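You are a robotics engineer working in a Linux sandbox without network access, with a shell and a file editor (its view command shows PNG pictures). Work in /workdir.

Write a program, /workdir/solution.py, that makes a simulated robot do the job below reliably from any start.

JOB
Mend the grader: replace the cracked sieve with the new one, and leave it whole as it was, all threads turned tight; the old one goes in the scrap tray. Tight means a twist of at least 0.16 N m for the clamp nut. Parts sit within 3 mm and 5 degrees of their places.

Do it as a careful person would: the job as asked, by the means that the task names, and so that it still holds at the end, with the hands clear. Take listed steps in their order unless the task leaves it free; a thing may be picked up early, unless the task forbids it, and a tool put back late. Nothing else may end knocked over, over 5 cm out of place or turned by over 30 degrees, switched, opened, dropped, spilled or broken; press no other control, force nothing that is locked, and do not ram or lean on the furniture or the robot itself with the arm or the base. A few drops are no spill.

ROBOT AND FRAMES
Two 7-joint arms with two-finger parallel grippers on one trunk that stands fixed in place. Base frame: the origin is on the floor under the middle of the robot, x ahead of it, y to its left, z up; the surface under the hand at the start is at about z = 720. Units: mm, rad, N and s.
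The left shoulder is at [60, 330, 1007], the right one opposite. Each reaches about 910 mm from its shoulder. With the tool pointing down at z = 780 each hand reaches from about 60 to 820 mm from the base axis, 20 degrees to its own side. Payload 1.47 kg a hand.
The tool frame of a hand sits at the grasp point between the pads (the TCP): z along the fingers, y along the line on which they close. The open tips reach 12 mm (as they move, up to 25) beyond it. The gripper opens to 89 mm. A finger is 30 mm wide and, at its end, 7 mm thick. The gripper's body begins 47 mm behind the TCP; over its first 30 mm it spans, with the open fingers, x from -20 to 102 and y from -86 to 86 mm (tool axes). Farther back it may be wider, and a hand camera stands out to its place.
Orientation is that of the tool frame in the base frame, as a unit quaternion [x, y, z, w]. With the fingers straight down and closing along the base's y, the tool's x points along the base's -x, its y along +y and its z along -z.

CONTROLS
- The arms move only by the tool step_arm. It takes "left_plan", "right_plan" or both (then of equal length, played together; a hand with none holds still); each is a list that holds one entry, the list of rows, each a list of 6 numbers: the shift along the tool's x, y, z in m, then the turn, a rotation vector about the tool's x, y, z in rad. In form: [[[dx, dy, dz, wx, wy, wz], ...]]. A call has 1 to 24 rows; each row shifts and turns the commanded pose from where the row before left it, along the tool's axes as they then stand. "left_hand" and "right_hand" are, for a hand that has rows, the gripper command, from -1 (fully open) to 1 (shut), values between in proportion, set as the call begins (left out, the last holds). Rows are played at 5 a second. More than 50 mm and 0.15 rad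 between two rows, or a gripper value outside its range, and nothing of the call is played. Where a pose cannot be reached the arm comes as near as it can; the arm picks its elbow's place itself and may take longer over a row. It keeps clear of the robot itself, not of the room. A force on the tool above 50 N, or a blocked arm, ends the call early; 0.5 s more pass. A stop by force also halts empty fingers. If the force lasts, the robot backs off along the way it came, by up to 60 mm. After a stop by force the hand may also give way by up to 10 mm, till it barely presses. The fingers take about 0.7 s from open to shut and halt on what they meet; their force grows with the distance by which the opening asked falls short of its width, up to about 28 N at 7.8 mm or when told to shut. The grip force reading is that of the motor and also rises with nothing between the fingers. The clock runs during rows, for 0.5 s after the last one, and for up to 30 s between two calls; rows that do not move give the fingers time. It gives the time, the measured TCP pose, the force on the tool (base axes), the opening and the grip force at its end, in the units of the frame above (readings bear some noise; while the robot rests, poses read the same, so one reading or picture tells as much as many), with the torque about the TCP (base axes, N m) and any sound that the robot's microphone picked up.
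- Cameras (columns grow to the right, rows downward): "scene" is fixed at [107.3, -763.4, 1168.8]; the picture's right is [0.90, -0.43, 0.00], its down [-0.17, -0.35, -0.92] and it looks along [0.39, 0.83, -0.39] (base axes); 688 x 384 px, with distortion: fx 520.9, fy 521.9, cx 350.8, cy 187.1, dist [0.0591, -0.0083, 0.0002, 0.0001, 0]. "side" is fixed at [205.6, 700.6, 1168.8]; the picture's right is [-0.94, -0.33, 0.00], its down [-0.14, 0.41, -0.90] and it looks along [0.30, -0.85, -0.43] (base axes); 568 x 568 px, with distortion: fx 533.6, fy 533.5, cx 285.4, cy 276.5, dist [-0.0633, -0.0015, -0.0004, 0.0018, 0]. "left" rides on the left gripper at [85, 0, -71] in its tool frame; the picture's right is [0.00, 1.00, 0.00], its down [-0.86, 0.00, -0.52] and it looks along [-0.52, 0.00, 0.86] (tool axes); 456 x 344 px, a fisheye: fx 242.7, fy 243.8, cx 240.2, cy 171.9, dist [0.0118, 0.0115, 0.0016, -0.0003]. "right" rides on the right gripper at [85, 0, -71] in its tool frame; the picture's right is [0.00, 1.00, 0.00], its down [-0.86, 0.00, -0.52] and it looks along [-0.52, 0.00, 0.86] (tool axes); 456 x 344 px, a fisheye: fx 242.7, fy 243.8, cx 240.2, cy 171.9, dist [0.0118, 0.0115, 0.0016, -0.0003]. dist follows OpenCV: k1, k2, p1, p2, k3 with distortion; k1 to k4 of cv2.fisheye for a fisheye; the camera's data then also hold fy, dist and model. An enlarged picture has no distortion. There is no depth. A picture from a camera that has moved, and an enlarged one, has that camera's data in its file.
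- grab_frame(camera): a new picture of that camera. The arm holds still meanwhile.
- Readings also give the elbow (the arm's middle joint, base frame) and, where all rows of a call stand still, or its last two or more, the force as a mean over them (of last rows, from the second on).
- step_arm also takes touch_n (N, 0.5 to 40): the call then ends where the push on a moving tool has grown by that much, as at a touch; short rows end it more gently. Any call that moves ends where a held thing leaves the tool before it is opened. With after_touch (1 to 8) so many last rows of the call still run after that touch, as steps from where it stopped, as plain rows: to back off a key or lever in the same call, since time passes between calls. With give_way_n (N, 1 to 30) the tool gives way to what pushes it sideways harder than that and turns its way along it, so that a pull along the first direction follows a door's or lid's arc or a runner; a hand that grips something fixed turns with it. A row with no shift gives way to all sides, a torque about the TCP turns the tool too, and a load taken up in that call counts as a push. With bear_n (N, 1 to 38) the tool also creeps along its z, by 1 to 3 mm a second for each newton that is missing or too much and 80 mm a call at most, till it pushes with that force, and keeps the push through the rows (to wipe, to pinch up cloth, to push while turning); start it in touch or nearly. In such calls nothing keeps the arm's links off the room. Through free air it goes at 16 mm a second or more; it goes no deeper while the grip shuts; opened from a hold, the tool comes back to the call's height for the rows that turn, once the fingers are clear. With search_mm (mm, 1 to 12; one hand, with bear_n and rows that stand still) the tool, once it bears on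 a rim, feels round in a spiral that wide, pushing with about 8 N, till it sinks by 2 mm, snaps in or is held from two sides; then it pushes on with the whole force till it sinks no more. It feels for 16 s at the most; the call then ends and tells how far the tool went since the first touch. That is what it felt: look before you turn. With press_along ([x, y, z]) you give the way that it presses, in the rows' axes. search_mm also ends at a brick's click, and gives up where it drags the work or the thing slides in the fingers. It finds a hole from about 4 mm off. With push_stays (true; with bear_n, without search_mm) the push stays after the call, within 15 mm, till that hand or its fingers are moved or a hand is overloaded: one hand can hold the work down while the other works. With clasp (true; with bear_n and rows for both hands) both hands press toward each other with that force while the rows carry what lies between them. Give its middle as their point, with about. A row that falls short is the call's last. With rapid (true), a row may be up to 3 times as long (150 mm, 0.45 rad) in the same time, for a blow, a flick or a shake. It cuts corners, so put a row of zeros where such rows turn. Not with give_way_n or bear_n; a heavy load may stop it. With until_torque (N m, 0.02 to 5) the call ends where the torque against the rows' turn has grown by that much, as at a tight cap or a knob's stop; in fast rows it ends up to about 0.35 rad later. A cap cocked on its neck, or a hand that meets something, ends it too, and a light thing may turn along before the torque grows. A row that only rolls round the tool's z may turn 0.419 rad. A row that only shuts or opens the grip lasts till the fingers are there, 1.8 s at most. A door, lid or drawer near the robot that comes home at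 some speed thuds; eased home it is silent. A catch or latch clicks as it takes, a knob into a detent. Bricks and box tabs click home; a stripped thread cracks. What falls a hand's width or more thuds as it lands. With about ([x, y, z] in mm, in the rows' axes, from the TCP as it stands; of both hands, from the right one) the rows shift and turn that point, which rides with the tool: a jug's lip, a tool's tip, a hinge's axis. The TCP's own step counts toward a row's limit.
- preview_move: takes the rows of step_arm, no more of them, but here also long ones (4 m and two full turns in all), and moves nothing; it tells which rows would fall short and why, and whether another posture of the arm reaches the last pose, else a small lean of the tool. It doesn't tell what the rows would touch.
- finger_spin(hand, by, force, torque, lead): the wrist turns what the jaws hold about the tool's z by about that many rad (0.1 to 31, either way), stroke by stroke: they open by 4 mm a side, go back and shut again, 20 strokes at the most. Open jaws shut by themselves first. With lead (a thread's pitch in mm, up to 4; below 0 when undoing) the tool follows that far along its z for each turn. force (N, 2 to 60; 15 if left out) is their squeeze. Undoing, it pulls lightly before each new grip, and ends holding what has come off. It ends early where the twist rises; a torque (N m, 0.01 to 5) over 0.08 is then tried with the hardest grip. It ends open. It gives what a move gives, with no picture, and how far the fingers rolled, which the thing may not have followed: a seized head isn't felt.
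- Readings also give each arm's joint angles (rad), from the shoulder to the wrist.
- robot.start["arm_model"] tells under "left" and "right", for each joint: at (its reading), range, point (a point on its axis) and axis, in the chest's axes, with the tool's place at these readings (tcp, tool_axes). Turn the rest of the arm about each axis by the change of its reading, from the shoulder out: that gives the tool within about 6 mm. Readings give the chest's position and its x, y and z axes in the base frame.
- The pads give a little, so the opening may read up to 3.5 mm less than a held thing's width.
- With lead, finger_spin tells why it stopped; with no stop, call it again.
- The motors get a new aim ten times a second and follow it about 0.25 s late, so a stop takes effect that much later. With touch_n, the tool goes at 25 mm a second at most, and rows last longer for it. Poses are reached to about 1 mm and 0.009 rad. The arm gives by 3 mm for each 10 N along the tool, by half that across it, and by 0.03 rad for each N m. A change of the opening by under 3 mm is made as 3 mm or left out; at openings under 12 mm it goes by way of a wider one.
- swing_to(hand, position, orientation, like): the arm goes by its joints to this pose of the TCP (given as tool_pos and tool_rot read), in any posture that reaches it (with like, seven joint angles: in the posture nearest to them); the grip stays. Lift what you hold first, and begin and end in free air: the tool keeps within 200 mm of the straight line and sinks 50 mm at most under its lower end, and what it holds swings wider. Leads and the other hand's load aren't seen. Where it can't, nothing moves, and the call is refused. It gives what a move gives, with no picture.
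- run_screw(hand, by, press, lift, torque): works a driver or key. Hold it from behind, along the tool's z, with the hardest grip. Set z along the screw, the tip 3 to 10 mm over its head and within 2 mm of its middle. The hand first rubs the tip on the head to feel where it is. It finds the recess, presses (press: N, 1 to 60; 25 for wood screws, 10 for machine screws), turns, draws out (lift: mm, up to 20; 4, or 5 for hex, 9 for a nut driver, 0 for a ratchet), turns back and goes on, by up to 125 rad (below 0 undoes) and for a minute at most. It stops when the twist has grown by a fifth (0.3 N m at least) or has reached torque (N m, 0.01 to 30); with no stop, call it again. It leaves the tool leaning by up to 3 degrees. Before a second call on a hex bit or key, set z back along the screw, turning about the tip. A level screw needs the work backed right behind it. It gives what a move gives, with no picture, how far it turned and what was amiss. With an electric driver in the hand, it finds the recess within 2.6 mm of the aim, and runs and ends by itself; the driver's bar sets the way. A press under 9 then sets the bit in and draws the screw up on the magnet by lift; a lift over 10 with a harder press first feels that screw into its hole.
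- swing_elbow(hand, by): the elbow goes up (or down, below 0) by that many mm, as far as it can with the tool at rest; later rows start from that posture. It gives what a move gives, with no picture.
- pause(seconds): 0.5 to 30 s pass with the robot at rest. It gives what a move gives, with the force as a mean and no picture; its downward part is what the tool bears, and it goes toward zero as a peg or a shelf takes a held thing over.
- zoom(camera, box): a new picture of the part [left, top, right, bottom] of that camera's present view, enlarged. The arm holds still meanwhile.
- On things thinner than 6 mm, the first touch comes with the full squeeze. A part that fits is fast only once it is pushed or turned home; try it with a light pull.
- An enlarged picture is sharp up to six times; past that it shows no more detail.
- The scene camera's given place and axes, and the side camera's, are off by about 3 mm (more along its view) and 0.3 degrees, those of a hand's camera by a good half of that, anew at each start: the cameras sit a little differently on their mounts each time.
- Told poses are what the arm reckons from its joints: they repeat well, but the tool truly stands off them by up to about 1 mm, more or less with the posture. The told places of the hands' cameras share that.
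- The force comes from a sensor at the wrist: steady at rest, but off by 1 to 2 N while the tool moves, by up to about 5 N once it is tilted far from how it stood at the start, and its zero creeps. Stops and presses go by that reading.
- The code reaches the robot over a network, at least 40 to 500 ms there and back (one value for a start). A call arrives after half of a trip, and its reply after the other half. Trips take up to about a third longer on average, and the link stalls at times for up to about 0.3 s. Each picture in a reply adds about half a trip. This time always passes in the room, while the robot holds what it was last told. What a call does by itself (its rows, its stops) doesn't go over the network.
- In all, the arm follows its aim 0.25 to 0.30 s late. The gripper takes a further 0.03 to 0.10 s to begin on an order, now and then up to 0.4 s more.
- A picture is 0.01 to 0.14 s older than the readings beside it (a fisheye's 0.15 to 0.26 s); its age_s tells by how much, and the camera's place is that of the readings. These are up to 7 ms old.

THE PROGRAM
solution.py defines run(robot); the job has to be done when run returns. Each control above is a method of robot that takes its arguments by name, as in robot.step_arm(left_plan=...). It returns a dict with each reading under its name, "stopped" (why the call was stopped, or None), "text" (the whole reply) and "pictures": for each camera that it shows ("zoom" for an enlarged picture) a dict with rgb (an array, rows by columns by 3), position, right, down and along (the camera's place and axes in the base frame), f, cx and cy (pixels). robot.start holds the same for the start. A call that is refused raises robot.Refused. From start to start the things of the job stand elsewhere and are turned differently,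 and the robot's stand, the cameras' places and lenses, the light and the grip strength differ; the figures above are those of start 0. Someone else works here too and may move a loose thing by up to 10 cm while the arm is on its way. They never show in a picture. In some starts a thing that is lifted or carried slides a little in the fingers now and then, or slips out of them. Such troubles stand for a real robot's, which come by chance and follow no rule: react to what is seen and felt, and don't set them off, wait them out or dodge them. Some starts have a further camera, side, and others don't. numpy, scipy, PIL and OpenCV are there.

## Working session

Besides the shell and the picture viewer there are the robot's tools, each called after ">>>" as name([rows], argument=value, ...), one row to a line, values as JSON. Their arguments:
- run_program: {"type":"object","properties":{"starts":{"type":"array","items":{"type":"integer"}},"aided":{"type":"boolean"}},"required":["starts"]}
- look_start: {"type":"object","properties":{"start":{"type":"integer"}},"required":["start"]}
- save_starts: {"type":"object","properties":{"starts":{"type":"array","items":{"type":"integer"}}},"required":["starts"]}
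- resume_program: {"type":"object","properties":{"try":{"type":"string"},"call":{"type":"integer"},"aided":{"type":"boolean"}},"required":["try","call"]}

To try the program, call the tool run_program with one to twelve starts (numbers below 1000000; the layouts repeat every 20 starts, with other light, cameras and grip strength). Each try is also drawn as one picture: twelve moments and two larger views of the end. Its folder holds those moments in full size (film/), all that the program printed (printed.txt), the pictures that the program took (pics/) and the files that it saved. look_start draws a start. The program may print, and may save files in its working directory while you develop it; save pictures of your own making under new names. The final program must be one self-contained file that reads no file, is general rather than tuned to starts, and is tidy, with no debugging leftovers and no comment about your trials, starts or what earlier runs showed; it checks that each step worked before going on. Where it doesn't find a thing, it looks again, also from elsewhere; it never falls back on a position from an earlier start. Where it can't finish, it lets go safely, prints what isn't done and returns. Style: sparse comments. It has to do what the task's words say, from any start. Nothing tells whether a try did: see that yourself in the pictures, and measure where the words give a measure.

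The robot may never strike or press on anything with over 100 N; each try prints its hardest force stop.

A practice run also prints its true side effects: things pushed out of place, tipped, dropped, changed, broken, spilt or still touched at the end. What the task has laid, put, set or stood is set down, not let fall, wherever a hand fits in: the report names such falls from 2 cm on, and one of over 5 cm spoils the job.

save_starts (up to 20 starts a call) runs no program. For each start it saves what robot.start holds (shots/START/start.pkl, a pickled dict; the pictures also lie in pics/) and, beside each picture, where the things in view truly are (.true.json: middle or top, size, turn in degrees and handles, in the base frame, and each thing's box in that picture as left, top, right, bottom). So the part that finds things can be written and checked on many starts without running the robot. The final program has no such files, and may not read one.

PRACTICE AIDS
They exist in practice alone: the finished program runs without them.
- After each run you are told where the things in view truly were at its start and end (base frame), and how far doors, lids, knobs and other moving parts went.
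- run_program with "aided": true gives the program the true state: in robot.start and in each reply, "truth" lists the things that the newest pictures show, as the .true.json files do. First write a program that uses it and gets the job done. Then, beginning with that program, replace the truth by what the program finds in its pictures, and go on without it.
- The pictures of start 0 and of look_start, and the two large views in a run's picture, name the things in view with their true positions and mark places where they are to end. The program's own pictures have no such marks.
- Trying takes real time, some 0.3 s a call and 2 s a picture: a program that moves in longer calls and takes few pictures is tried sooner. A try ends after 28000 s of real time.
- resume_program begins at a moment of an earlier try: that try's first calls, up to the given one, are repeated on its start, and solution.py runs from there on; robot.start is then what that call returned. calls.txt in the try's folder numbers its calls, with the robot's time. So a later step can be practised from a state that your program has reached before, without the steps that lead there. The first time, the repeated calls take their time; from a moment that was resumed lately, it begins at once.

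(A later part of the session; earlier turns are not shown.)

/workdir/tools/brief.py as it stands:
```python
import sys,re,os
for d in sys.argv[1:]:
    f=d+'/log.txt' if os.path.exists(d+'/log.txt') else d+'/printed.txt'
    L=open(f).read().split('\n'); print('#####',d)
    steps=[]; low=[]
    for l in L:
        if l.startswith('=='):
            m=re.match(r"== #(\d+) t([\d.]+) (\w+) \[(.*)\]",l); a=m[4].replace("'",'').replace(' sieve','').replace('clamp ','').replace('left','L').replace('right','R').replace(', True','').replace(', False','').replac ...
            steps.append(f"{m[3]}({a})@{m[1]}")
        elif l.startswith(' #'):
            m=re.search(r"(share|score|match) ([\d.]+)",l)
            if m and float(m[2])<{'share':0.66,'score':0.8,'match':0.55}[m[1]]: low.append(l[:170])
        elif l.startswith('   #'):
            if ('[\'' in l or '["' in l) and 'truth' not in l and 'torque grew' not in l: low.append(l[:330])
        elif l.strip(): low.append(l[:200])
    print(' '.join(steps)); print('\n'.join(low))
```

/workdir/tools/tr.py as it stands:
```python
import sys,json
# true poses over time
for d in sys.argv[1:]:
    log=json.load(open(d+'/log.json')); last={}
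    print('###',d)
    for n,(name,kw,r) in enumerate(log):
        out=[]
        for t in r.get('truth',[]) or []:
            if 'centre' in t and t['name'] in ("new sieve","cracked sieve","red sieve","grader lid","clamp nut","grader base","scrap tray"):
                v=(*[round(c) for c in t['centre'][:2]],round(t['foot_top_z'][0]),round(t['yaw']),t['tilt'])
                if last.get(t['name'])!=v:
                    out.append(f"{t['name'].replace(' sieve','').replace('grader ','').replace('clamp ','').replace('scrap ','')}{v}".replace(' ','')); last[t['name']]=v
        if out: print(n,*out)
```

```bash
cd /workdir; grep -E "TRAY" runs/034_start316/log.txt | cut -c1-130; grep -h "seek TRAY" runs/034_*/log.txt runs/030_*/log.txt runs/029_*/log.txt | awk '{print $5, $NF}' | sort | awk '{a[$1]=a[$1]" "$2} END{for(k in a) print k":"a[k]}'; for s in 404 403; do python tools/tr.py runs/034_start$s | grep -oE "^[0-9]+|(base)\([^)]*\)" | tr '\n' ' ' | sed -E 's/([0-9]+ )+([0-9]+ )/\2/g'; echo; done; python tools/brief.py runs/034_start404 runs/034_start403 | cut -c1-1100 | grep -v share
```

```text
 #8 seek TRAY span 450 -> [521.00 187.00 720.00 | 0.0 0.0 14.3] score 1.00
 #154 seek TRAY span 130 -> [523.00 187.00 719.91 | 0.0 0.0 14.3] score 0.91
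 #156 fit TRAY [523.00 187.00 719.91 | 0.0 0.0 14.3] -> [521.21 186.68 719.91 | 0.0 -0.0 12.9] share 0.74
 #320 seek TRAY span 30 -> [507.21 184.68 719.91 | 0.0 0.0 9.5] score 0.67
 #322 seek TRAY span 130 -> [507.21 184.68 719.91 | 0.0 0.0 9.5] score 0.68
 #324 seek TRAY span 15 -> [507.21 184.68 719.91 | 0.0 0.0 9.5] score 0.68
 #326 seek TRAY span 190 -> [509.21 190.68 719.91 | 0.0 0.0 9.5] score 0.67
 #328 seek TRAY span 15 -> [507.21 184.68 719.91 | 0.0 0.0 9.5] score 0.69
 #330 seek TRAY span 450 -> [512.21 195.68 719.91 | 0.0 0.0 14.3] score 0.83
 #332 seek TRAY span 15 -> [508.21 181.68 719.91 | 0.0 0.0 9.5] score 0.70
 #334 seek TRAY span 450 -> [509.21 180.68 719.91 | 0.0 0.0 9.5] score 0.82
 #336 seek TRAY span 15 -> [507.21 184.68 719.91 | 0.0 0.0 9.5] score 0.67
 #338 seek TRAY span 450 -> [515.21 198.68 719.91 | 0.0 0.0 9.5] score 0.91
 #340 seek TRAY span 15 -> [509.21 190.68 719.91 | 0.0 0.0 9.5] score 0.68
 #342 seek TRAY span 450 -> [515.21 174.68 719.91 | 0.0 0.0 14.3] score 0.90
 #344 seek TRAY span 15 -> [507.21 184.68 719.91 | 0.0 0.0 9.5] score 0.67
 #346 seek TRAY span 450 -> [515.21 198.68 719.91 | 0.0 0.0 9.5] score 0.78
 #348 seek TRAY span 15 -> [509.21 190.68 719.91 | 0.0 0.0 9.5] score 0.65
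 #351 seek TRAY span 450 -> [512.21 213.68 719.91 | 0.0 0.0 9.5] score 0.79
 #354 seek TRAY span 15 -> [512.21 217.68 719.91 | 0.0 0.0 9.5] score 0.56
15: 0.56 0.65 0.67 0.67 0.68 0.68 0.69 0.70
30: 0.67 0.72 0.76 0.76 0.77 0.78 0.78 0.82 0.83 0.84 0.85 0.86 0.92 0.92 0.93 0.94 0.94 0.94 0.94 0.95 0.95 0.96 0.96 0.96 0.97 0.97 0.97 0.98 0.98 0.98 0.98 0.98 0.98 1.00 1.00
130: 0.68 0.90 0.91 0.91 0.91 0.91 0.91 0.92 0.92 0.92 0.93 0.93 0.93 0.94 0.94 0.94 0.94 0.94 0.95 0.95 0.95 0.96 0.96 0.96 0.96 0.96 0.96 0.96 0.97 0.97 0.97 0.97 0.97 0.98 0.98 0.99 0.99
190: 0.67
450: 0.78 0.79 0.82 0.83 0.90 0.91 0.97 0.97 0.98 0.98 0.98 0.98 0.98 0.98 0.98 0.99 0.99 0.99 0.99 0.99 0.99 0.99 0.99 0.99 0.99 0.99 0.99 0.99 0.99 0.99 0.99 0.99 1.00 1.00 1.00 1.00 1.00 1.00 1.00 1.00 1.00 1.00
0 base(607,50,720,-90,0) 108 base(607,50,720,-89,0) 345 base(609,52,720,-92,0) 352 base(609,52,720,-91,0) 
0 base(507,100,720,-90,0) 325 base(507,101,720,-89,0) 331 base(508,101,720,-89,0) 
##### runs/034_start404
find(scrap tray)@8 find(new)@8 calibrate(R)@8 calibrate(L)@20 take(L.nut)@28 unscrew(L)@38 lifts_off(L)@81 let_go()@90 find(nut)@91 take(L.nut)@95 unscrew(L)@103 lifts_off(L)@103 park(L.nut)@112 take(L.lid)@121 park(L.lid)@131 take(L.red)@140 park(L.red)@150 take(L.cracked)@160 scrap(L.cracked)@171 take(R.new)@181 mount(R.new)@192 seat(R.new)@199 take(L.red)@205 mount(L.red)@218 let_go()@219 find(red)@221 take(L.red)@226 mount(L.red)@236 seat(L.red)@241 take(L.lid)@247 mount(L.lid)@257 seat(L.lid)@262 take(L.nut)@267 mount(L.nut)@277 screw_on(L)@282 tighten(L.1.1.0.3)@327 tighten(L.0.25.0.4)@333 tighten(L.0.25.0.4)@339 tighten(L.0.3.0.25)@345 inspect()@354
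   #90 t184.2 l 3r {'touch_n': 5.5} p[607.3, 49.7, 916.5] F[-0.4, -0.5, -0.3] T0.0 o7.8 j-1.388 STOP ['stopped in row 3 (left hand): the held thing left the tool; the commanded pose is now the measured one']
Looking again: the clamp nut has left the fingers.
 #93 seek NUT span 130 -> [581.62 -74.22 720.44 | 0.0 0.0 25.8] score 0.21
 #93 seek NUT span 20 -> [605.29 49.72 866.44 | 0.0 0.0 25.8] score 0.75
 #93 seek NUT span 20 -> [605.29 49.72 866.44 | 0.0 0.0 25.8] score 0.75
 #95 seek NUT span 15 -> [605.29 49.72 720.44 | 0.0 0.0 0.0] score 0.00
   #219 t396.2 l 10r {} p[473.0, -1.5, 831.2] F[-0.6, -0.5, -0.2] T-0.01 o0.0 j-1.99 STOP ['stopped in row 4 (left hand): the held thing left the tool; the commanded pose is now the measured one']
Looking again: the red sieve has left the fingers.
 #357 seek TRAY span 30 -> [583.18 269.64 720.44 | 0.0 0.0 61.9] score 0.78
The grader is mended.
##### runs/034_start403
find(scrap tray)@8 find(new)@8 calibrate(R)@8 calibrate(L)@20 take(L.nut)@28 unscrew(L)@38 lifts_off(L)@81 park(L.nut)@90 take(L.lid)@99 park(L.lid)@109 take(L.red)@118 let_go()@128 find(red)@130 take(L.red)@134 park(L.red)@144 take(L.cracked)@154 scrap(L.cracked)@165 take(L.new)@175 mount(L.new)@185 seat(L.new)@191 take(L.red)@197 let_go()@202 find(red)@203 take(L.red)@207 mount(L.red)@215 seat(L.red)@220 take(L.lid)@226 mount(L.lid)@236 seat(L.lid)@241 take(L.nut)@246 mount(L.nut)@256 screw_on(L)@261 tighten(L.1.1.0.3)@306 tighten(L.0.25.0.4)@312 tighten(L.0.25.0.4)@318 tighten(L.0.3.0.25)@324 inspect()@333
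   #128 t261.1 l 13r {'touch_n': 5.5} p[507.5, 99.9, 878.9] F[2.8, -0.7, -2.3] T-0.03 o7.6 j-2.176 STOP ['stopped in row 8 (left hand): the held thing left the tool; the commanded pose is now the measured one']
Looking again: the red sieve has left the fingers.
 #132 seek RED span 130 -> [472.85 -18.75 721.23 | 0.0 0.0 0.0] score 0.04
 #134 seek RED span 15 -> [507.29 99.67 721.23 | 0.0 0.0 0.0] score 0.00
 #202 seek RED span 14 -> [375.65 436.67 721.48 | 0.0 0.0 0.0] score 0.12
Looking again: the red sieve is not where it was.
The grader is mended.
```

```bash
cd /workdir; for d in runs/030_* runs/034_*; do grep -H -B1 "left the fingers" $d/log.txt | grep -v "^--" | sed -e 's/runs\///; s/\/log.txt//' | sed -E "s/F\[.*STOP/ /; s/\(.*//; s/Looking again: the//; s/has left.*//" | paste - - | cut -c1-150; done
```

```text
030_start308-   #128 t252.8 l 13r {'touch_n': 5.5} p[507.4, 50.9, 859.3]   ['stopped in row 5 	030_start308: red sieve 
030_start313-   #151 t329.0 l 5r {'touch_n': 5.5} p[556.9, 0.4, 832.1]   	030_start313: cracked sieve 
030_start313-   #240 t498.6 l 10r {} p[425.0, -73.3, 851.0]   ['stopped in row 5 	030_start313: lid 
030_start313-   #266 t552.1 r 10r {} p[436.1, -149.8, 850.3]   ['stopped in row 5 	030_start313: lid 
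030_start316-   #153 t293.1 l 17r {'touch_n': 5.5} p[506.2, -50.6, 848.6]   ['stopped in row 5 	030_start316: cracked sieve 
030_start316-   #192 t368.2 r 24r {} p[520.0, -80.8, 917.5]   ['stopped in row 24 	030_start316: new sieve 
034_start313-   #178 t382.6 r 10r {} p[466.1, -208.3, 855.5]   ['stopped in row 5 	034_start313: new sieve 
034_start400-   #225 t407.3 r 10r {} p[373.3, -29.6, 845.4]   ['stopped in row 5 	034_start400: lid 
034_start403-   #128 t261.1 l 13r {'touch_n': 5.5} p[507.5, 99.9, 878.9]   ['stopped in row 8 	034_start403: red sieve 
034_start404-   #90 t184.2 l 3r {'touch_n': 5.5} p[607.3, 49.7, 916.5]   ['stopped in row 3 	034_start404: clamp nut 
034_start404-   #219 t396.2 l 10r {} p[473.0, -1.5, 831.2]   ['stopped in row 4 	034_start404: red sieve 
034_start405-   #138 t262.8 r 17r {'touch_n': 5.5} p[607.7, -99.5, 892.2]   ['stopped in row 14 	034_start405: cracked sieve 
034_start405-   #175 t329.0 l 10r {} p[465.0, 161.8, 829.7]   ['stopped in row 4 	034_start405: cracked sieve 
034_start405-   #239 t439.1 r 10r {} p[475.0, -174.4, 897.6]   ['stopped in row 7 	034_start405: red sieve 
034_start418-   #176 t351.4 r 10r {} p[540.9, -238.5, 848.5]   ['stopped in row 5 	034_start418: new sieve 
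```

```bash
cd /workdir; ls; wc -l src/*; cat src/d_job.py
```

```text
lib0.py
pics
runs
shots
solution.py
src
src_018
src_023
src_030
src_033
start0
tools
view
  347 src/a_vision.py
  108 src/b_find.py
  168 src/c_arm.py
  699 src/d_job.py
  130 src/z_dev.py
 1452 total


# ---------------------------------------------------------------- the job

POST = 150
PITCH = 1.25
LEAD_IN = 4
FREE = POST - LEAD_IN
BODY = np.array([(x, y) for x in (-45, 0, 45) for y in (-88, 0, 88)] + [(x, y) for x in (80, 115) for y in (-35, 35)])
FINGERS = np.array([(x, y) for x in (-15, 0, 15) for y in (-46, 46)])


class Part:
    """seat: its foot above the table when on the post; width and depth: where the fingers take it."""

    def __init__(self, name, shape, seat=0, width=0, depth=0):
        self.name, self.shape, self.seat, self.width, self.depth = name, shape, seat, width, depth
        self.pose = self.spot = self.grip = None
        self.on_post, self.yaw, self.setbacks = False, None, 0

    def around(self, margin):
        rim = ring(self.shape.radius + margin, 0, 12)
        return np.vstack([rim, rim + self.shape.height * UP]) @ axes_of(self.pose).T + self.pose[:3]

    def note_grip(self, hand):
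        self.grip = (self.pose[:3] - hand[:3]) @ axes_of(hand), axes_of(hand).T @ axes_of(self.pose)

    def carried_to(self, hand):
        self.pose = pose_of(hand[:3] + axes_of(hand) @ self.grip[0], axes_of(hand) @ self.grip[1])
        return self.pose

    def hand_for(self, place, yaw):
        """The hand's pose, at this yaw, that holds the part level at a place."""
        axes = rot(UP * (yaw + self.turn())) @ self.grip[1].T
        hand = pose_of(place[:3] - axes @ self.grip[0], axes)
        return np.array([*hand[:5], yaw])

    def turn(self):
        return pose_of(UP, self.grip[1])[5]

    def askew(self):
        """The turn that would bring it to the yaw that it is to have on the post."""
        return wrap(self.yaw - self.pose[5], self.shape.period or 2 * np.pi)


class Job:
    def __init__(self, robot):
        self.robot = robot
        self.arms = [Arm(robot, "left"), Arm(robot, "right")]
        self.table, self.axis = 720.0, None
        self.nut = Part("clamp nut", NUT, 138.5, 40, 26.5)
        self.lid = Part("lid", LID, 110, 30, 36)
        self.red = Part("red sieve", RED, 89, 20, 31.5)
        self.old = Part("cracked sieve", YELLOW, 68, 20, 31.5)
        self.new = Part("new sieve", YELLOW, 68, 20, 33.5)
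        self.tray = Part("scrap tray", TRAY)
        self.parts = [self.nut, self.lid, self.red, self.old, self.new]
        self.steps = [(self.nut, "table"), (self.lid, "table"), (self.red, "table"), (self.old, "tray"),
                      (self.new, "post"), (self.red, "post"), (self.lid, "post"), (self.nut, "post")]
        self.places = self.room = None
        self.nut_foot = self.nut.seat

    def mend(self):
        self.survey()
        for k, arm in enumerate(self.fitters()):
            self.calibrate(arm, touch=k == 0)
        while self.steps:
            self.shift(*self.steps[0])
            self.steps.pop(0)
        self.inspect()
        for arm in self.arms:
            self.rest(arm)

    # ------------------------------------------------------------ getting about

    def rise(self, arm):
        if arm.aim[2] < self.table + POST + 42:
            arm.go(raised(arm.aim, self.table + POST + 50))

    def rest(self, arm):
        if not arm.resting:
            self.rise(arm)
            place = arm.shoulder[:2] + (270, 100 * arm.side)
            arm.go(level(place, self.table + 280, arm.yaw_at(place)))
            if arm.crooked() > 0.3:
                arm.straighten()
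            arm.resting = True

    def travel(self, arm, goal):
        """Over the post's height to a pose, with the other arm out of the way."""
        for other in self.arms:
            if other is not arm:
                self.rest(other)
        if apart(arm.aim, goal) > 20 or abs(arm.aim[5] - goal[5]) > 0.3:
            self.rise(arm)
            if goal[2] < self.table + POST + 36:
                arm.go(raised(goal, self.table + POST + 50))
        arm.go(goal)

    def fitters(self):
        """The arms that reach the grader, the nearer one last."""
        return sorted((a for a in self.arms if a.distance(self.axis) < REACH), key=lambda a: -a.distance(self.axis))

    def carrier(self, *places):
        arm = min(self.arms, key=lambda a: max(a.distance(p) for p in places))
        return arm if max(arm.distance(p) for p in places) < REACH else None

    def suits_post(self, arm, part, yaw, slack=0.0):
        """Whether the wrist, taking a part at this yaw, can give it the yaw that it is to have on the post."""
        if part.yaw is None:
            return True
        return WRIST[0] - slack < arm.wrist_for(self.axis, yaw + part.yaw - part.pose[5]) < WRIST[1] + slack

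    def free_yaw(self, arm, part, place, for_post=False):
        """A yaw for the hand at a place that keeps its body off the stack and its fingers off other things."""
        room = self.clearance(part)
        favoured = 0.9 + 0.4 * (part.setbacks % 3)

        def cells(points):
            return tuple(np.clip(np.rint((points - self.places[0, 0, :2]) / CELL).astype(int), 0, len(room) - 1).T)

        def cost(wrist):
            yaw = arm.yaw_at(place, wrist)
            body, fingers = (place[:2] + points @ (rot(UP * yaw) @ FLIP)[:2, :2].T for points in (BODY, FINGERS))
            unseen = (self.room[cells(body)] == 0) & (body[:, 0] > self.axis[0] + 40) & (apart(body, self.axis) > 100)
            total = abs(wrist - favoured) + unseen.sum() + 1000 * (for_post and not self.suits_post(arm, part, yaw))
            if apart(place, self.axis) > 20:
                total += 0.3 * np.maximum(0, 80 - apart(body, self.axis)).sum()
                if part is self.nut:
                    total += 0.5 * np.maximum(0, 1 - room[cells(fingers)]).sum()
            return total

        return arm.yaw_at(place, min(np.arange(*WRIST, 0.075), key=cost))

    # ------------------------------------------------------------ finding things

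    def overview(self, place, height=290, points=None):
        """A picture round a place from the nearer arm."""
        arm = min(self.arms, key=lambda a: a.distance(place))
        place = place - (70, 0)
        place = arm.shoulder[:2] + (place - arm.shoulder[:2]) * min(1, 600 / arm.distance(place))
        wrist = arm.wrist_for(place, 0)
        self.travel(arm, level(place, self.table + height, arm.yaw_at(place, wrist if 0.45 < wrist < 2 else 0.45)))
        return arm.look(points)

    def fixed_views(self):
        return [View(self.robot.grab_frame(camera=name)["pictures"][name])
                for name in self.robot.start["pictures"] if name not in ("left", "right")]

    def find_axis(self, views):
        for place in ((500, 0), (500, 250), (500, -250), (650, 0), None):
            axis, score = find_grader(views, self.table)
            if score > 0.6:
                return self.set_axis(axis)
            if place:
                views = [self.overview(np.array(place, float))] + self.fixed_views()
        raise Unfinished("the grader was not found")

    def set_axis(self, axis):
        self.axis = np.array(axis[:2])
        for part in self.parts:
            if part.on_post:
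                part.pose = level(self.axis, self.table + part.seat, 0 if part.pose is None else part.pose[5])

    def survey(self):
        for part in self.parts[:4]:
            part.on_post = True
        self.find_axis([arm.lens for arm in self.arms]
                       + [View(p) for name, p in self.robot.start["pictures"].items() if name not in ("left", "right")])
        views = [self.overview(self.axis + (-40, side * 170)) for side in (1, -1)]
        self.places, self.room = bare_table(views, self.axis, self.table)
        self.find(self.tray, views)
        self.find(self.new, views[::-1])

    def levels(self, part):
        """The heights that a part's foot may have on the post."""
        if part is self.nut:
            return [self.table + np.clip(self.nut_foot, part.seat - 1, FREE), self.table + FREE]
        return [self.table + part.seat]

    def spot_in(self, view, thing, near, span, least=0.7):
        """Look for a loose thing in a view. Gives its pose, or None."""
        others = [p for p in self.parts if p is not thing and p.pose is not None]
        avoid = [(p.pose, 60 if p.shape is thing.shape else 12) for p in others if not p.on_post]
        options = [(near, span, self.table, avoid + [(self.axis, 50 + thing.shape.radius)], self.column())]
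        if thing.pose is not None and all(p.seat < thing.seat for p in others if p.on_post):
            options += [(self.axis, 20, z) for z in self.levels(thing) if apart(near, self.axis) < span]
        pose, score = best_of(seek(view, thing.shape, *option) for option in options)
        return pose if score > least else None

    def confirm(self, thing, pose):
        """A second viewpoint tells a thing from a look-alike, and shows how a round part lies."""
        if thing.shape.form is not plain or pose[2] > self.table + 60:
            return self.spot_in(self.overview(pose[:2] + (35, 0), 215), thing, pose[:2], 15)
        view = self.overview(pose[:2] + (70, 0), 200, pose[:3] + 20 * UP + ring(115))
        pose, share = fit_fallen(view, thing.shape, seek(view, thing.shape, pose, 30, self.table)[0], self.column())
        return pose if share > 0.5 and looks_right(view, thing.shape, pose) else None

    def found_at(self, thing, pose):
        if thing.shape.form is plain and thing.pose is not None:
            pose[5] = thing.pose[5]
        thing.pose, thing.on_post = pose, pose[2] > self.table + 60
        if thing.on_post and apart(pose, self.axis) > 5:
            self.set_axis(pose)

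    def find(self, thing, views=()):
        """Find a loose thing: in the given views, round its last place, then all over the table."""
        for view in views:
            pose = self.spot_in(view, thing, self.axis, 450)
            if pose is not None:
                return self.found_at(thing, pose)
        last = self.axis if thing.pose is None else thing.pose[:2]
        for offset, span in (((0, 0), 130), ((60, 0), 190), ((-40, 150), 450), ((-40, -150), 450),
                             ((100, 150), 450), ((100, -150), 450), ((0, 320), 450), ((0, -320), 450)):
            pose = self.spot_in(self.overview(last + offset, 240 if span < 200 else 290), thing, last, span, 0.3)
            if pose is not None and (pose := self.confirm(thing, pose)) is not None:
                return self.found_at(thing, pose)
        raise Unfinished(f"the {thing.name} was not found")

    def plan_spots(self):
        """Places for the parts that have yet to come off, the largest first."""
        waiting = [part for part in (self.lid, self.red, self.nut) if (part, "table") in self.steps]
        for part in waiting:
            part.spot = None
        for part in waiting:
            part.spot = self.free_spot(part, self.fitters())

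    def clearance(self, part):
        """How far each place on the table is from anything but this part."""
        room = np.minimum(self.room, apart(self.places, self.axis) - 74)
        for other in self.parts + [self.tray]:
            for place in (other.spot, None if other.on_post else other.pose):
                if other is not part and place is not None:
                    room = np.minimum(room, apart(self.places, place) - min(other.shape.radius, 90) - 4)
        return room

    def free_spot(self, part, arms, every=False):
        """A bare place on the table that one of the arms reaches, or every one of them."""
        room = self.clearance(part)
        need = max(part.shape.radius, 45)
        distances = [arm.distance(self.places) for arm in arms]
        distance = np.max(distances, 0) if every else np.min(distances, 0)
        worth = (np.minimum(room, need + 16) - 0.03 * apart(self.places, self.axis)
                 - 0.1 * np.clip(self.places[..., 0] - self.axis[0], 0, 120) - 0.2 * np.maximum(0, distance - 590))
        worth[(room < need - 2) | (distance > REACH - 10)] = -np.inf
        if not np.isfinite(worth.max()):
            raise Unfinished(f"there is no room to set the {part.name} down")
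        return self.places.reshape(-1, 3)[worth.argmax(), :2]

    # ------------------------------------------------------------ measuring

    def column(self):
        return [(COLUMN, level(self.axis, self.table))]

    def base_points(self):
        return level(self.axis, self.table)[:3] + ring(80, 0, 24)

    def sight_post(self, view, blockers=()):
        """Bring the post's place up to date by the base plate."""
        def attempt(place):
            start = level(place, self.table)
            return fit(view, BASE, start, [5, 5, 0, 0, 0, 0], [(COLUMN, start), *blockers], (5, 2.5, 1.5))

        pose, share = attempt(self.axis)
        if share <= 0.5:
            starts = self.axis + np.vstack([ring(7, 0, 6), ring(14, 0, 12)])[:, :2]
            pose, share = attempt(best_of(map(attempt, starts))[0])
        if share > 0.5:
            self.set_axis(pose)
        return share > 0.5

    def calibrate(self, arm, touch):
        """Views from all round the stack give its axis and the camera's true mount; a touch gives the table."""
        for _ in range(3):
            views = []
            for wrist in (4.9, 2.8, 0.9):
                self.travel(arm, level(self.axis, self.table + POST + 45, arm.yaw_at(self.axis, wrist)))
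                views.append(arm.look(np.vstack([self.base_points(), self.lid.around(12)])))
            found = [seek(view, NUT, self.axis, 30, self.nut.pose[2]) for view in views]
            self.set_axis(np.median([f[0] for f in found], 0))
            self.nut.pose[5] = best_of(found)[0][5]
            fix, poses, share = self.fit_stack(views, 3 if touch else 0.1)
            if share > 0.45:
                break
            self.find_axis([self.overview(self.axis)] + self.fixed_views())
        else:
            raise Unfinished("the grader could not be measured")
        self.table = poses[0][2]
        self.set_axis(poses[0])
        if touch:
            top = self.nut.pose[2] + 20 + fingertip(0)
            arm.go(level(self.axis, top + 8, arm.aim[5]))
            arm.set_opening(0)
            if not arm.feel(top - 6, 1.0, 2) and abs(arm.pose()[2] - top) < 5:
                self.table += arm.pose()[2] - top
            arm.go(raised(arm.aim, top + 15))
            arm.set_opening(89)
            self.set_axis(self.axis)
            fix, poses, share = self.fit_stack(views, 0.1)
            self.set_axis(poses[0])
        arm.fix = fix

    def fit_stack(self, views, rise):
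        nut = [(NUT, self.nut.pose)]
        return fit_mount(views, [(BASE, level(self.axis, self.table), 0.05, self.column()),
                                 (LID, self.lid.pose, 0.5, nut), (NUT, self.nut.pose, 0.05, ())], rise)

    def sight(self, arm, part):
< truncated lines 329-390 >
...rm, part)
                elif goal == "tray":
                    self.scrap(arm, part)
                elif self.mount(arm, part):
                    return
            except Lost as why:
                print(f"Looking again: {why}.")
                part.setbacks += 1
                astray = True
        raise Unfinished(f"the {part.name} could not be brought to the {goal}")

    def in_tray(self, part):
        offset = (part.pose - self.tray.pose)[:3] @ axes_of(self.tray.pose)
        return np.abs(offset[:2]).max() < 25 and offset[2] < 9 and lean_of(part.pose) < 0.1

    def hand_over(self, part):
        arm = self.carrier(part.pose)
        if arm is None:
            raise Unfinished(f"the {part.name} is out of reach")
        part.spot = self.free_spot(part, self.arms, every=True)
        self.take(arm, part, False)
        self.park(arm, part)

    def approach(self, part, yaw):
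        """The hand's pose for taking a part, and how far back from there it hovers."""
        if part.on_post:
            z = max(part.seat + part.depth, POST - PALM + 0.6)
            return level(self.axis, self.table + z, yaw), max(POST + 38, part.pose[2] - self.table + 65) - z
        lean = part.pose[3:5] if lean_of(part.pose) > 0.04 else (0, 0)
        return backed(np.array([*part.pose[:3], *lean, yaw]), part.depth), 65 - part.depth

    def take(self, arm, part, for_post):
        opening = part.width + 28
        if arm.crooked() > 0.9:
            self.rest(arm)
        for _ in range(5):
            yaw = self.free_yaw(arm, part, part.pose, for_post)
            self.travel(arm, backed(*self.approach(part, yaw)))
            if abs(arm.read("opening") - opening) > 4:
                arm.set_opening(opening)
            if self.sight(arm, part) < 6 and (not for_post or self.suits_post(arm, part, yaw, 0.1)):
                break
        else:
            raise Lost(f"the {part.name} would not keep its place")
        if part.on_post and part.yaw is None and part is not self.nut:
            part.yaw = part.pose[5]
            if part is self.old:
                self.new.yaw = part.yaw
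        hand, gap = self.approach(part, yaw)
        arm.go(backed(hand, gap))
        if not (arm.creep(backed(hand, 7), 5, 4) and arm.creep(hand)):
            if arm.aim[2] > hand[2] + 4.5:
                raise Lost(f"the fingers met something above the {part.name}")
            arm.go(backed(arm.aim, 0.8))
        if self.sight(arm, part) > 3:
            raise Lost(f"the {part.name} has moved")
        arm.tare()
        if not -4 < arm.set_opening(0) - part.width < 3:
            arm.set_opening(opening)
            raise Lost(f"the fingers did not get the {part.name}")
        part.note_grip(arm.pose())
        arm.held = part
        if part.on_post:
            if part is self.nut:
                self.unscrew(arm)
            self.draw_off(arm, part)
        elif lean_of(hand):
            arm.go(backed(arm.aim, 25))
        part.on_post = False

    def draw_off(self, arm, part):
        """Up the post. After a jolt it goes on slowly, unless the grader hangs on the part."""
        clear = arm.aim[2] + POST - part.seat + 8
        for z, stride in ((arm.aim[2] + 7, 1.5), (clear, 5), (clear, 1.5), (clear, 1.5)):
            if not arm.feel(z, stride, 5.5):
                if arm.weigh() > 2.8:
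                    break
            elif z == clear:
                return
        raise Lost(f"the {part.name} sticks on the post")

    def release(self, arm, part, pose):
        """Let go of a part that should now rest at a pose, draw back and see where it is."""
        arm.held, part.pose, part.spot = None, pose, None
        arm.set_opening(part.width + 20)
        arm.go(raised(arm.aim, max(arm.aim[2] + 35, self.table + POST + 40 if part.on_post else 0)))
        self.sight(arm, part)

    def set_down(self, arm, part, place, floor, slack):
        """Lower a part till it stands at the floor's height and let go. False if it meets something else."""
        hand = part.hand_for(level(place, floor), arm.aim[5])
        arm.go(raised(hand, arm.aim[2]))
        touched = not (arm.feel(hand[2] + slack + 6, 5, 4) and arm.feel(hand[2] - 8))
        if touched and abs(arm.aim[2] - hand[2]) < slack:
            self.release(arm, part, level(place, floor, part.carried_to(arm.pose())[5]))
            return True
        arm.go(raised(arm.aim, hand[2] + 50))
        return False

    def park(self, arm, part):
        for attempt in range(5):
            if part.spot is None or arm.distance(part.spot) > REACH:
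                part.spot = self.free_spot(part, [arm])
            spot = part.spot
            self.travel(arm, part.hand_for(level(spot, self.table + 45), self.free_yaw(arm, part, spot)))
            _, clear = self.sight_held(arm, part)
            if self.set_down(arm, part, spot, self.table, 4 if clear and attempt < 2 else 14):
                return
            self.room = np.minimum(self.room, np.maximum(0, apart(self.places, spot) - 20))
            part.spot = None
        raise Unfinished(f"the {part.name} could not be set down")

    def scrap(self, arm, part):
        tray = self.tray
        for _ in range(4):
            self.travel(arm, part.hand_for(level(tray.pose, self.table + 175), self.free_yaw(arm, part, tray.pose)))
            held = [(part.shape, part.carried_to(arm.pose()))]
            pose, score = seek(arm.look(), TRAY, tray.pose, 130, self.table, blockers=held)
            if score < 0.6 or arm.distance(pose) > REACH:
                break
            tray.pose = pose
            self.travel(arm, part.hand_for(level(pose, self.table + 50), self.free_yaw(arm, part, pose)))
            view, clear = self.sight_held(arm, part, [tray.around(5)])
            pose, share = fit(view, TRAY, pose, [5, 5, 0, 0, 0, 0.1], [(part.shape, part.pose)], (7, 3, 1.5))
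            if share > 0.4:
                tray.pose = pose
                if self.set_down(arm, part, pose, self.table + 4, 4 if clear else 14):
                    return
        self.park(arm, part)
        self.find(tray)

    def mount(self, arm, part):
        """Thread a held part on the post and seat it. False if it has to be done over."""
        if not self.thread_on(arm, part):
            self.park(arm, part)
            return False
        part.on_post = True
        home = level(self.axis, self.table + part.seat)
        if part is self.nut:
            tight = self.screw_on(arm)
            self.release(arm, part, home)
            return tight
        self.seat(arm, part)
        for _ in range(2 if part.shape.holes else 0):
            self.sight_held(arm, part)
            if not 0.035 < abs(part.askew()) < 0.3:
                break
            arm.go(arm.aim + level((0, 0), 8, part.askew()))
            self.seat(arm, part)
        home[5] = part.carried_to(arm.pose())[5]
        self.release(arm, part, home)
        return abs(part.pose[2] - home[2]) < 2.5 and abs(part.askew()) < 0.08

    def thread_on(self, arm, part):
        """Bring the post's tip into the bore of a held part."""
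        entry = LEAD_IN - 1.5 if part is self.nut else 9
        for attempt in range(4):
            wrist = 0.9 if part.yaw is None else arm.wrist_for(self.axis, part.yaw - part.turn())
            if not self.line_up(arm, part, wrist):
                return False
            hand = part.hand_for(level(self.axis, self.table + POST), arm.aim[5])
            arm.go(raised(hand, hand[2] + 4))
            arm.tare()
            arm.feel(hand[2] - entry - 4)
            if attempt and arm.aim[2] > hand[2] - entry:
                arm.step([[0] * 6] * 3, bear_n=5, search_mm=3)
                arm.aim = arm.pose()
            if arm.aim[2] < hand[2] - entry:
                return True
            arm.go(raised(arm.aim, hand[2] + 12))
        return False

    def line_up(self, arm, part, wrist):
        """Hover over the post till one picture shows both the part and the base as expected."""
        for _ in range(5):
            if arm.distance(self.axis) > REACH + 15:
                return False
            yaw = arm.yaw_at(self.axis, wrist)
            hand = part.hand_for(level(self.axis, self.table + POST + 14), yaw)
            self.travel(arm, hand)
            view, clear = self.sight_held(arm, part, [self.base_points()])
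            if not clear or lean_of(pose_of(UP, part.grip[1])) > 0.15:
                return False
            if not self.sight_post(view, [(part.shape, part.pose)]):
                self.find_axis([arm.look()] + self.fixed_views())
                continue
            if part.yaw is not None:
                yaw += wrap(part.yaw - part.turn() - yaw, part.shape.period or 2 * np.pi)
                wrist += arm.side * (yaw - arm.yaw_at(self.axis, wrist))
                if not WRIST[0] - 0.25 < wrist < WRIST[1] + 0.25:
                    return False
            better = part.hand_for(level(self.axis, self.table + POST + 14), yaw)
            if np.linalg.norm(better[:3] - hand[:3]) < 2.5 and np.linalg.norm(better[3:] - hand[3:]) < 0.04:
                if abs(better[5] - hand[5]) > 0.01:
                    arm.go(better)
                return True
        return False

    def seat(self, arm, part):
        """Down the post till the part rests or the palm nears the post's tip, yielding sideways where it catches."""
        hand = part.hand_for(level(self.axis, self.table + part.seat), arm.aim[5])
        lowest = max(hand[2] - 3, self.table + POST - PALM + 1)
        for nudge in np.tile(ring(0.7, 0, 4)[:, :2], (2, 1)):
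            near = arm.aim[2] < hand[2] + 12 or arm.feel(hand[2] + 10, 5, 4)
            if near and (arm.feel(lowest) or arm.aim[2] < hand[2] + 2.5):
                return
            push = (arm.read("wrist_force") - arm.idle)[:2]
            shift = 0.3 * push + 0.5 * unit(push) if np.linalg.norm(push) > 0.9 else nudge
            arm.follow([arm.aim + level(np.clip(shift, -2, 2), 2)] * 2)
        raise Lost(f"the {part.name} does not go down the post")

    # ------------------------------------------------------------ the thread

    def regrip(self, arm, roll):
        """Open, roll the wrist to this angle and take the nut again."""
        arm.held = None
        arm.set_opening(self.nut.width + 14)
        arm.twist(-arm.side * (roll - arm.roll()))
        arm.aim[2] = arm.pose()[2]
        arm.go(level(self.axis, self.table + np.clip(self.nut_foot, self.nut.seat, FREE) + self.nut.depth, arm.aim[5]))
        arm.tare()
        if not -4 < arm.set_opening(0) - self.nut.width < 3:
            raise Lost("the fingers did not get the clamp nut")
        arm.held = self.nut

    def press(self, arm, depth):
        """Bearing down keeps the grader from turning on the table."""
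        arm.follow([raised(arm.aim, arm.aim[2] - depth)] * 2)

    def wind(self, arm, angle, *pace, **options):
        """Turn the nut, keeping count of its height on the thread."""
        self.nut_foot -= arm.twist(angle, *pace, **options) * PITCH / (2 * np.pi)

    def unscrew(self, arm):
        """Long strokes stop short of the thread's end, because a freed nut can jam if it is turned on."""
        def to_go():
            return (FREE - self.nut_foot) * 2 * np.pi / PITCH - 0.45

        self.nut_foot = FREE if self.nut.pose[2] > self.table + FREE - 0.5 else max(self.nut_foot, self.nut.seat - 1)
        for stroke in range(20):
            if to_go() < 0.2:
                break
            self.regrip(arm, -2.45 * arm.side)
            angle = min(to_go(), 4.8)
            if stroke == 0 and angle > 1:
                self.press(arm, 5)
                self.wind(arm, -0.9, 0, 0.1)
                self.press(arm, -5)
                angle -= 0.9
            self.wind(arm, -angle, PITCH, until_torque=0.2)
        if not any(self.lifts_off(arm) for _ in range(12)):
            raise Unfinished("the clamp nut does not come off")

    def lifts_off(self, arm):
        """A short turn and a light pull. If the thread still holds, the hand feels the grader's weight."""
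        self.regrip(arm, -2.0 - 0.45 * arm.side)
        self.wind(arm, -0.9, PITCH, 0.1, until_torque=0.15)
        self.nut.pose = level(self.axis, self.table + FREE)
        self.nut.note_grip(arm.pose())
        self.press(arm, -4)
        if arm.weigh() < 2.5:
            return True
        self.press(arm, 4)
        return False

    def screw_on(self, arm):
        """Run the nut down and tighten it. False if it does not come to bear on the lid."""
        self.nut_foot = FREE
        for _ in range(14):
            self.regrip(arm, 2.45 * arm.side)
            self.wind(arm, 4.8, PITCH / 2, 0.3, until_torque=0.1)
            if arm.reply["stopped"] and self.nut_foot < self.nut.seat + 2.5:
                break
        else:
            return False
        self.nut_foot = self.nut.seat - 0.5
        for _ in range(3):
            for angle, torque in ((1.1, 0.3), (0.25, 0.4), (0.25, 0.4)):
                self.tighten(arm, angle, torque)
            if self.tighten(arm, 0.3, 0.25):
                return True
        raise Unfinished("the clamp nut does not hold the twist")

    def tighten(self, arm, angle, torque):
        """A slow stroke. True if the nut took the torque."""
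        self.regrip(arm, 0.6 * arm.side)
        self.press(arm, 7)
        arm.twist(angle, stride=0.05, until_torque=torque)
        return bool(arm.reply["stopped"])

    # ------------------------------------------------------------ ending

    def inspect(self):
        """The cracked sieve has to be in the tray still."""
        self.steps = [(self.old, "tray")]
        view = self.overview(self.tray.pose[:2])
        for thing in (self.tray, self.old):
            pose = self.spot_in(view, thing, thing.pose[:2], 30)
            if pose is None:
                self.find(thing)
            else:
                self.found_at(thing, pose)
        self.shift(*self.steps[0])
        self.steps = []

    def let_go(self):
        """Set down whatever is held, on the post if it is there, and draw the hands up."""
        for arm in self.arms:
            part = arm.held
            if part and arm.read("opening") > part.width - 8 and not part.on_post:
                with suppress(Unfinished, Lost):
                    self.park(arm, part)
            if arm.held:
                arm.held = None
                if arm.read("opening") > part.width - 8:
                    arm.feel(self.table + part.depth - 8, 3, 3)
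                arm.set_opening(part.width + 20)
            self.rise(arm)


def run(robot):
    job = Job(robot)
    try:
        job.mend()
        print("The grader is mended.")
    except (Unfinished, Lost, robot.Refused) as why:
        print(f"Stopped: {why}.")
        print("Not done: " + ", ".join(f"{part.name} to the {goal}" for part, goal in job.steps))
        with suppress(Unfinished, Lost, robot.Refused):
            job.let_go()
```

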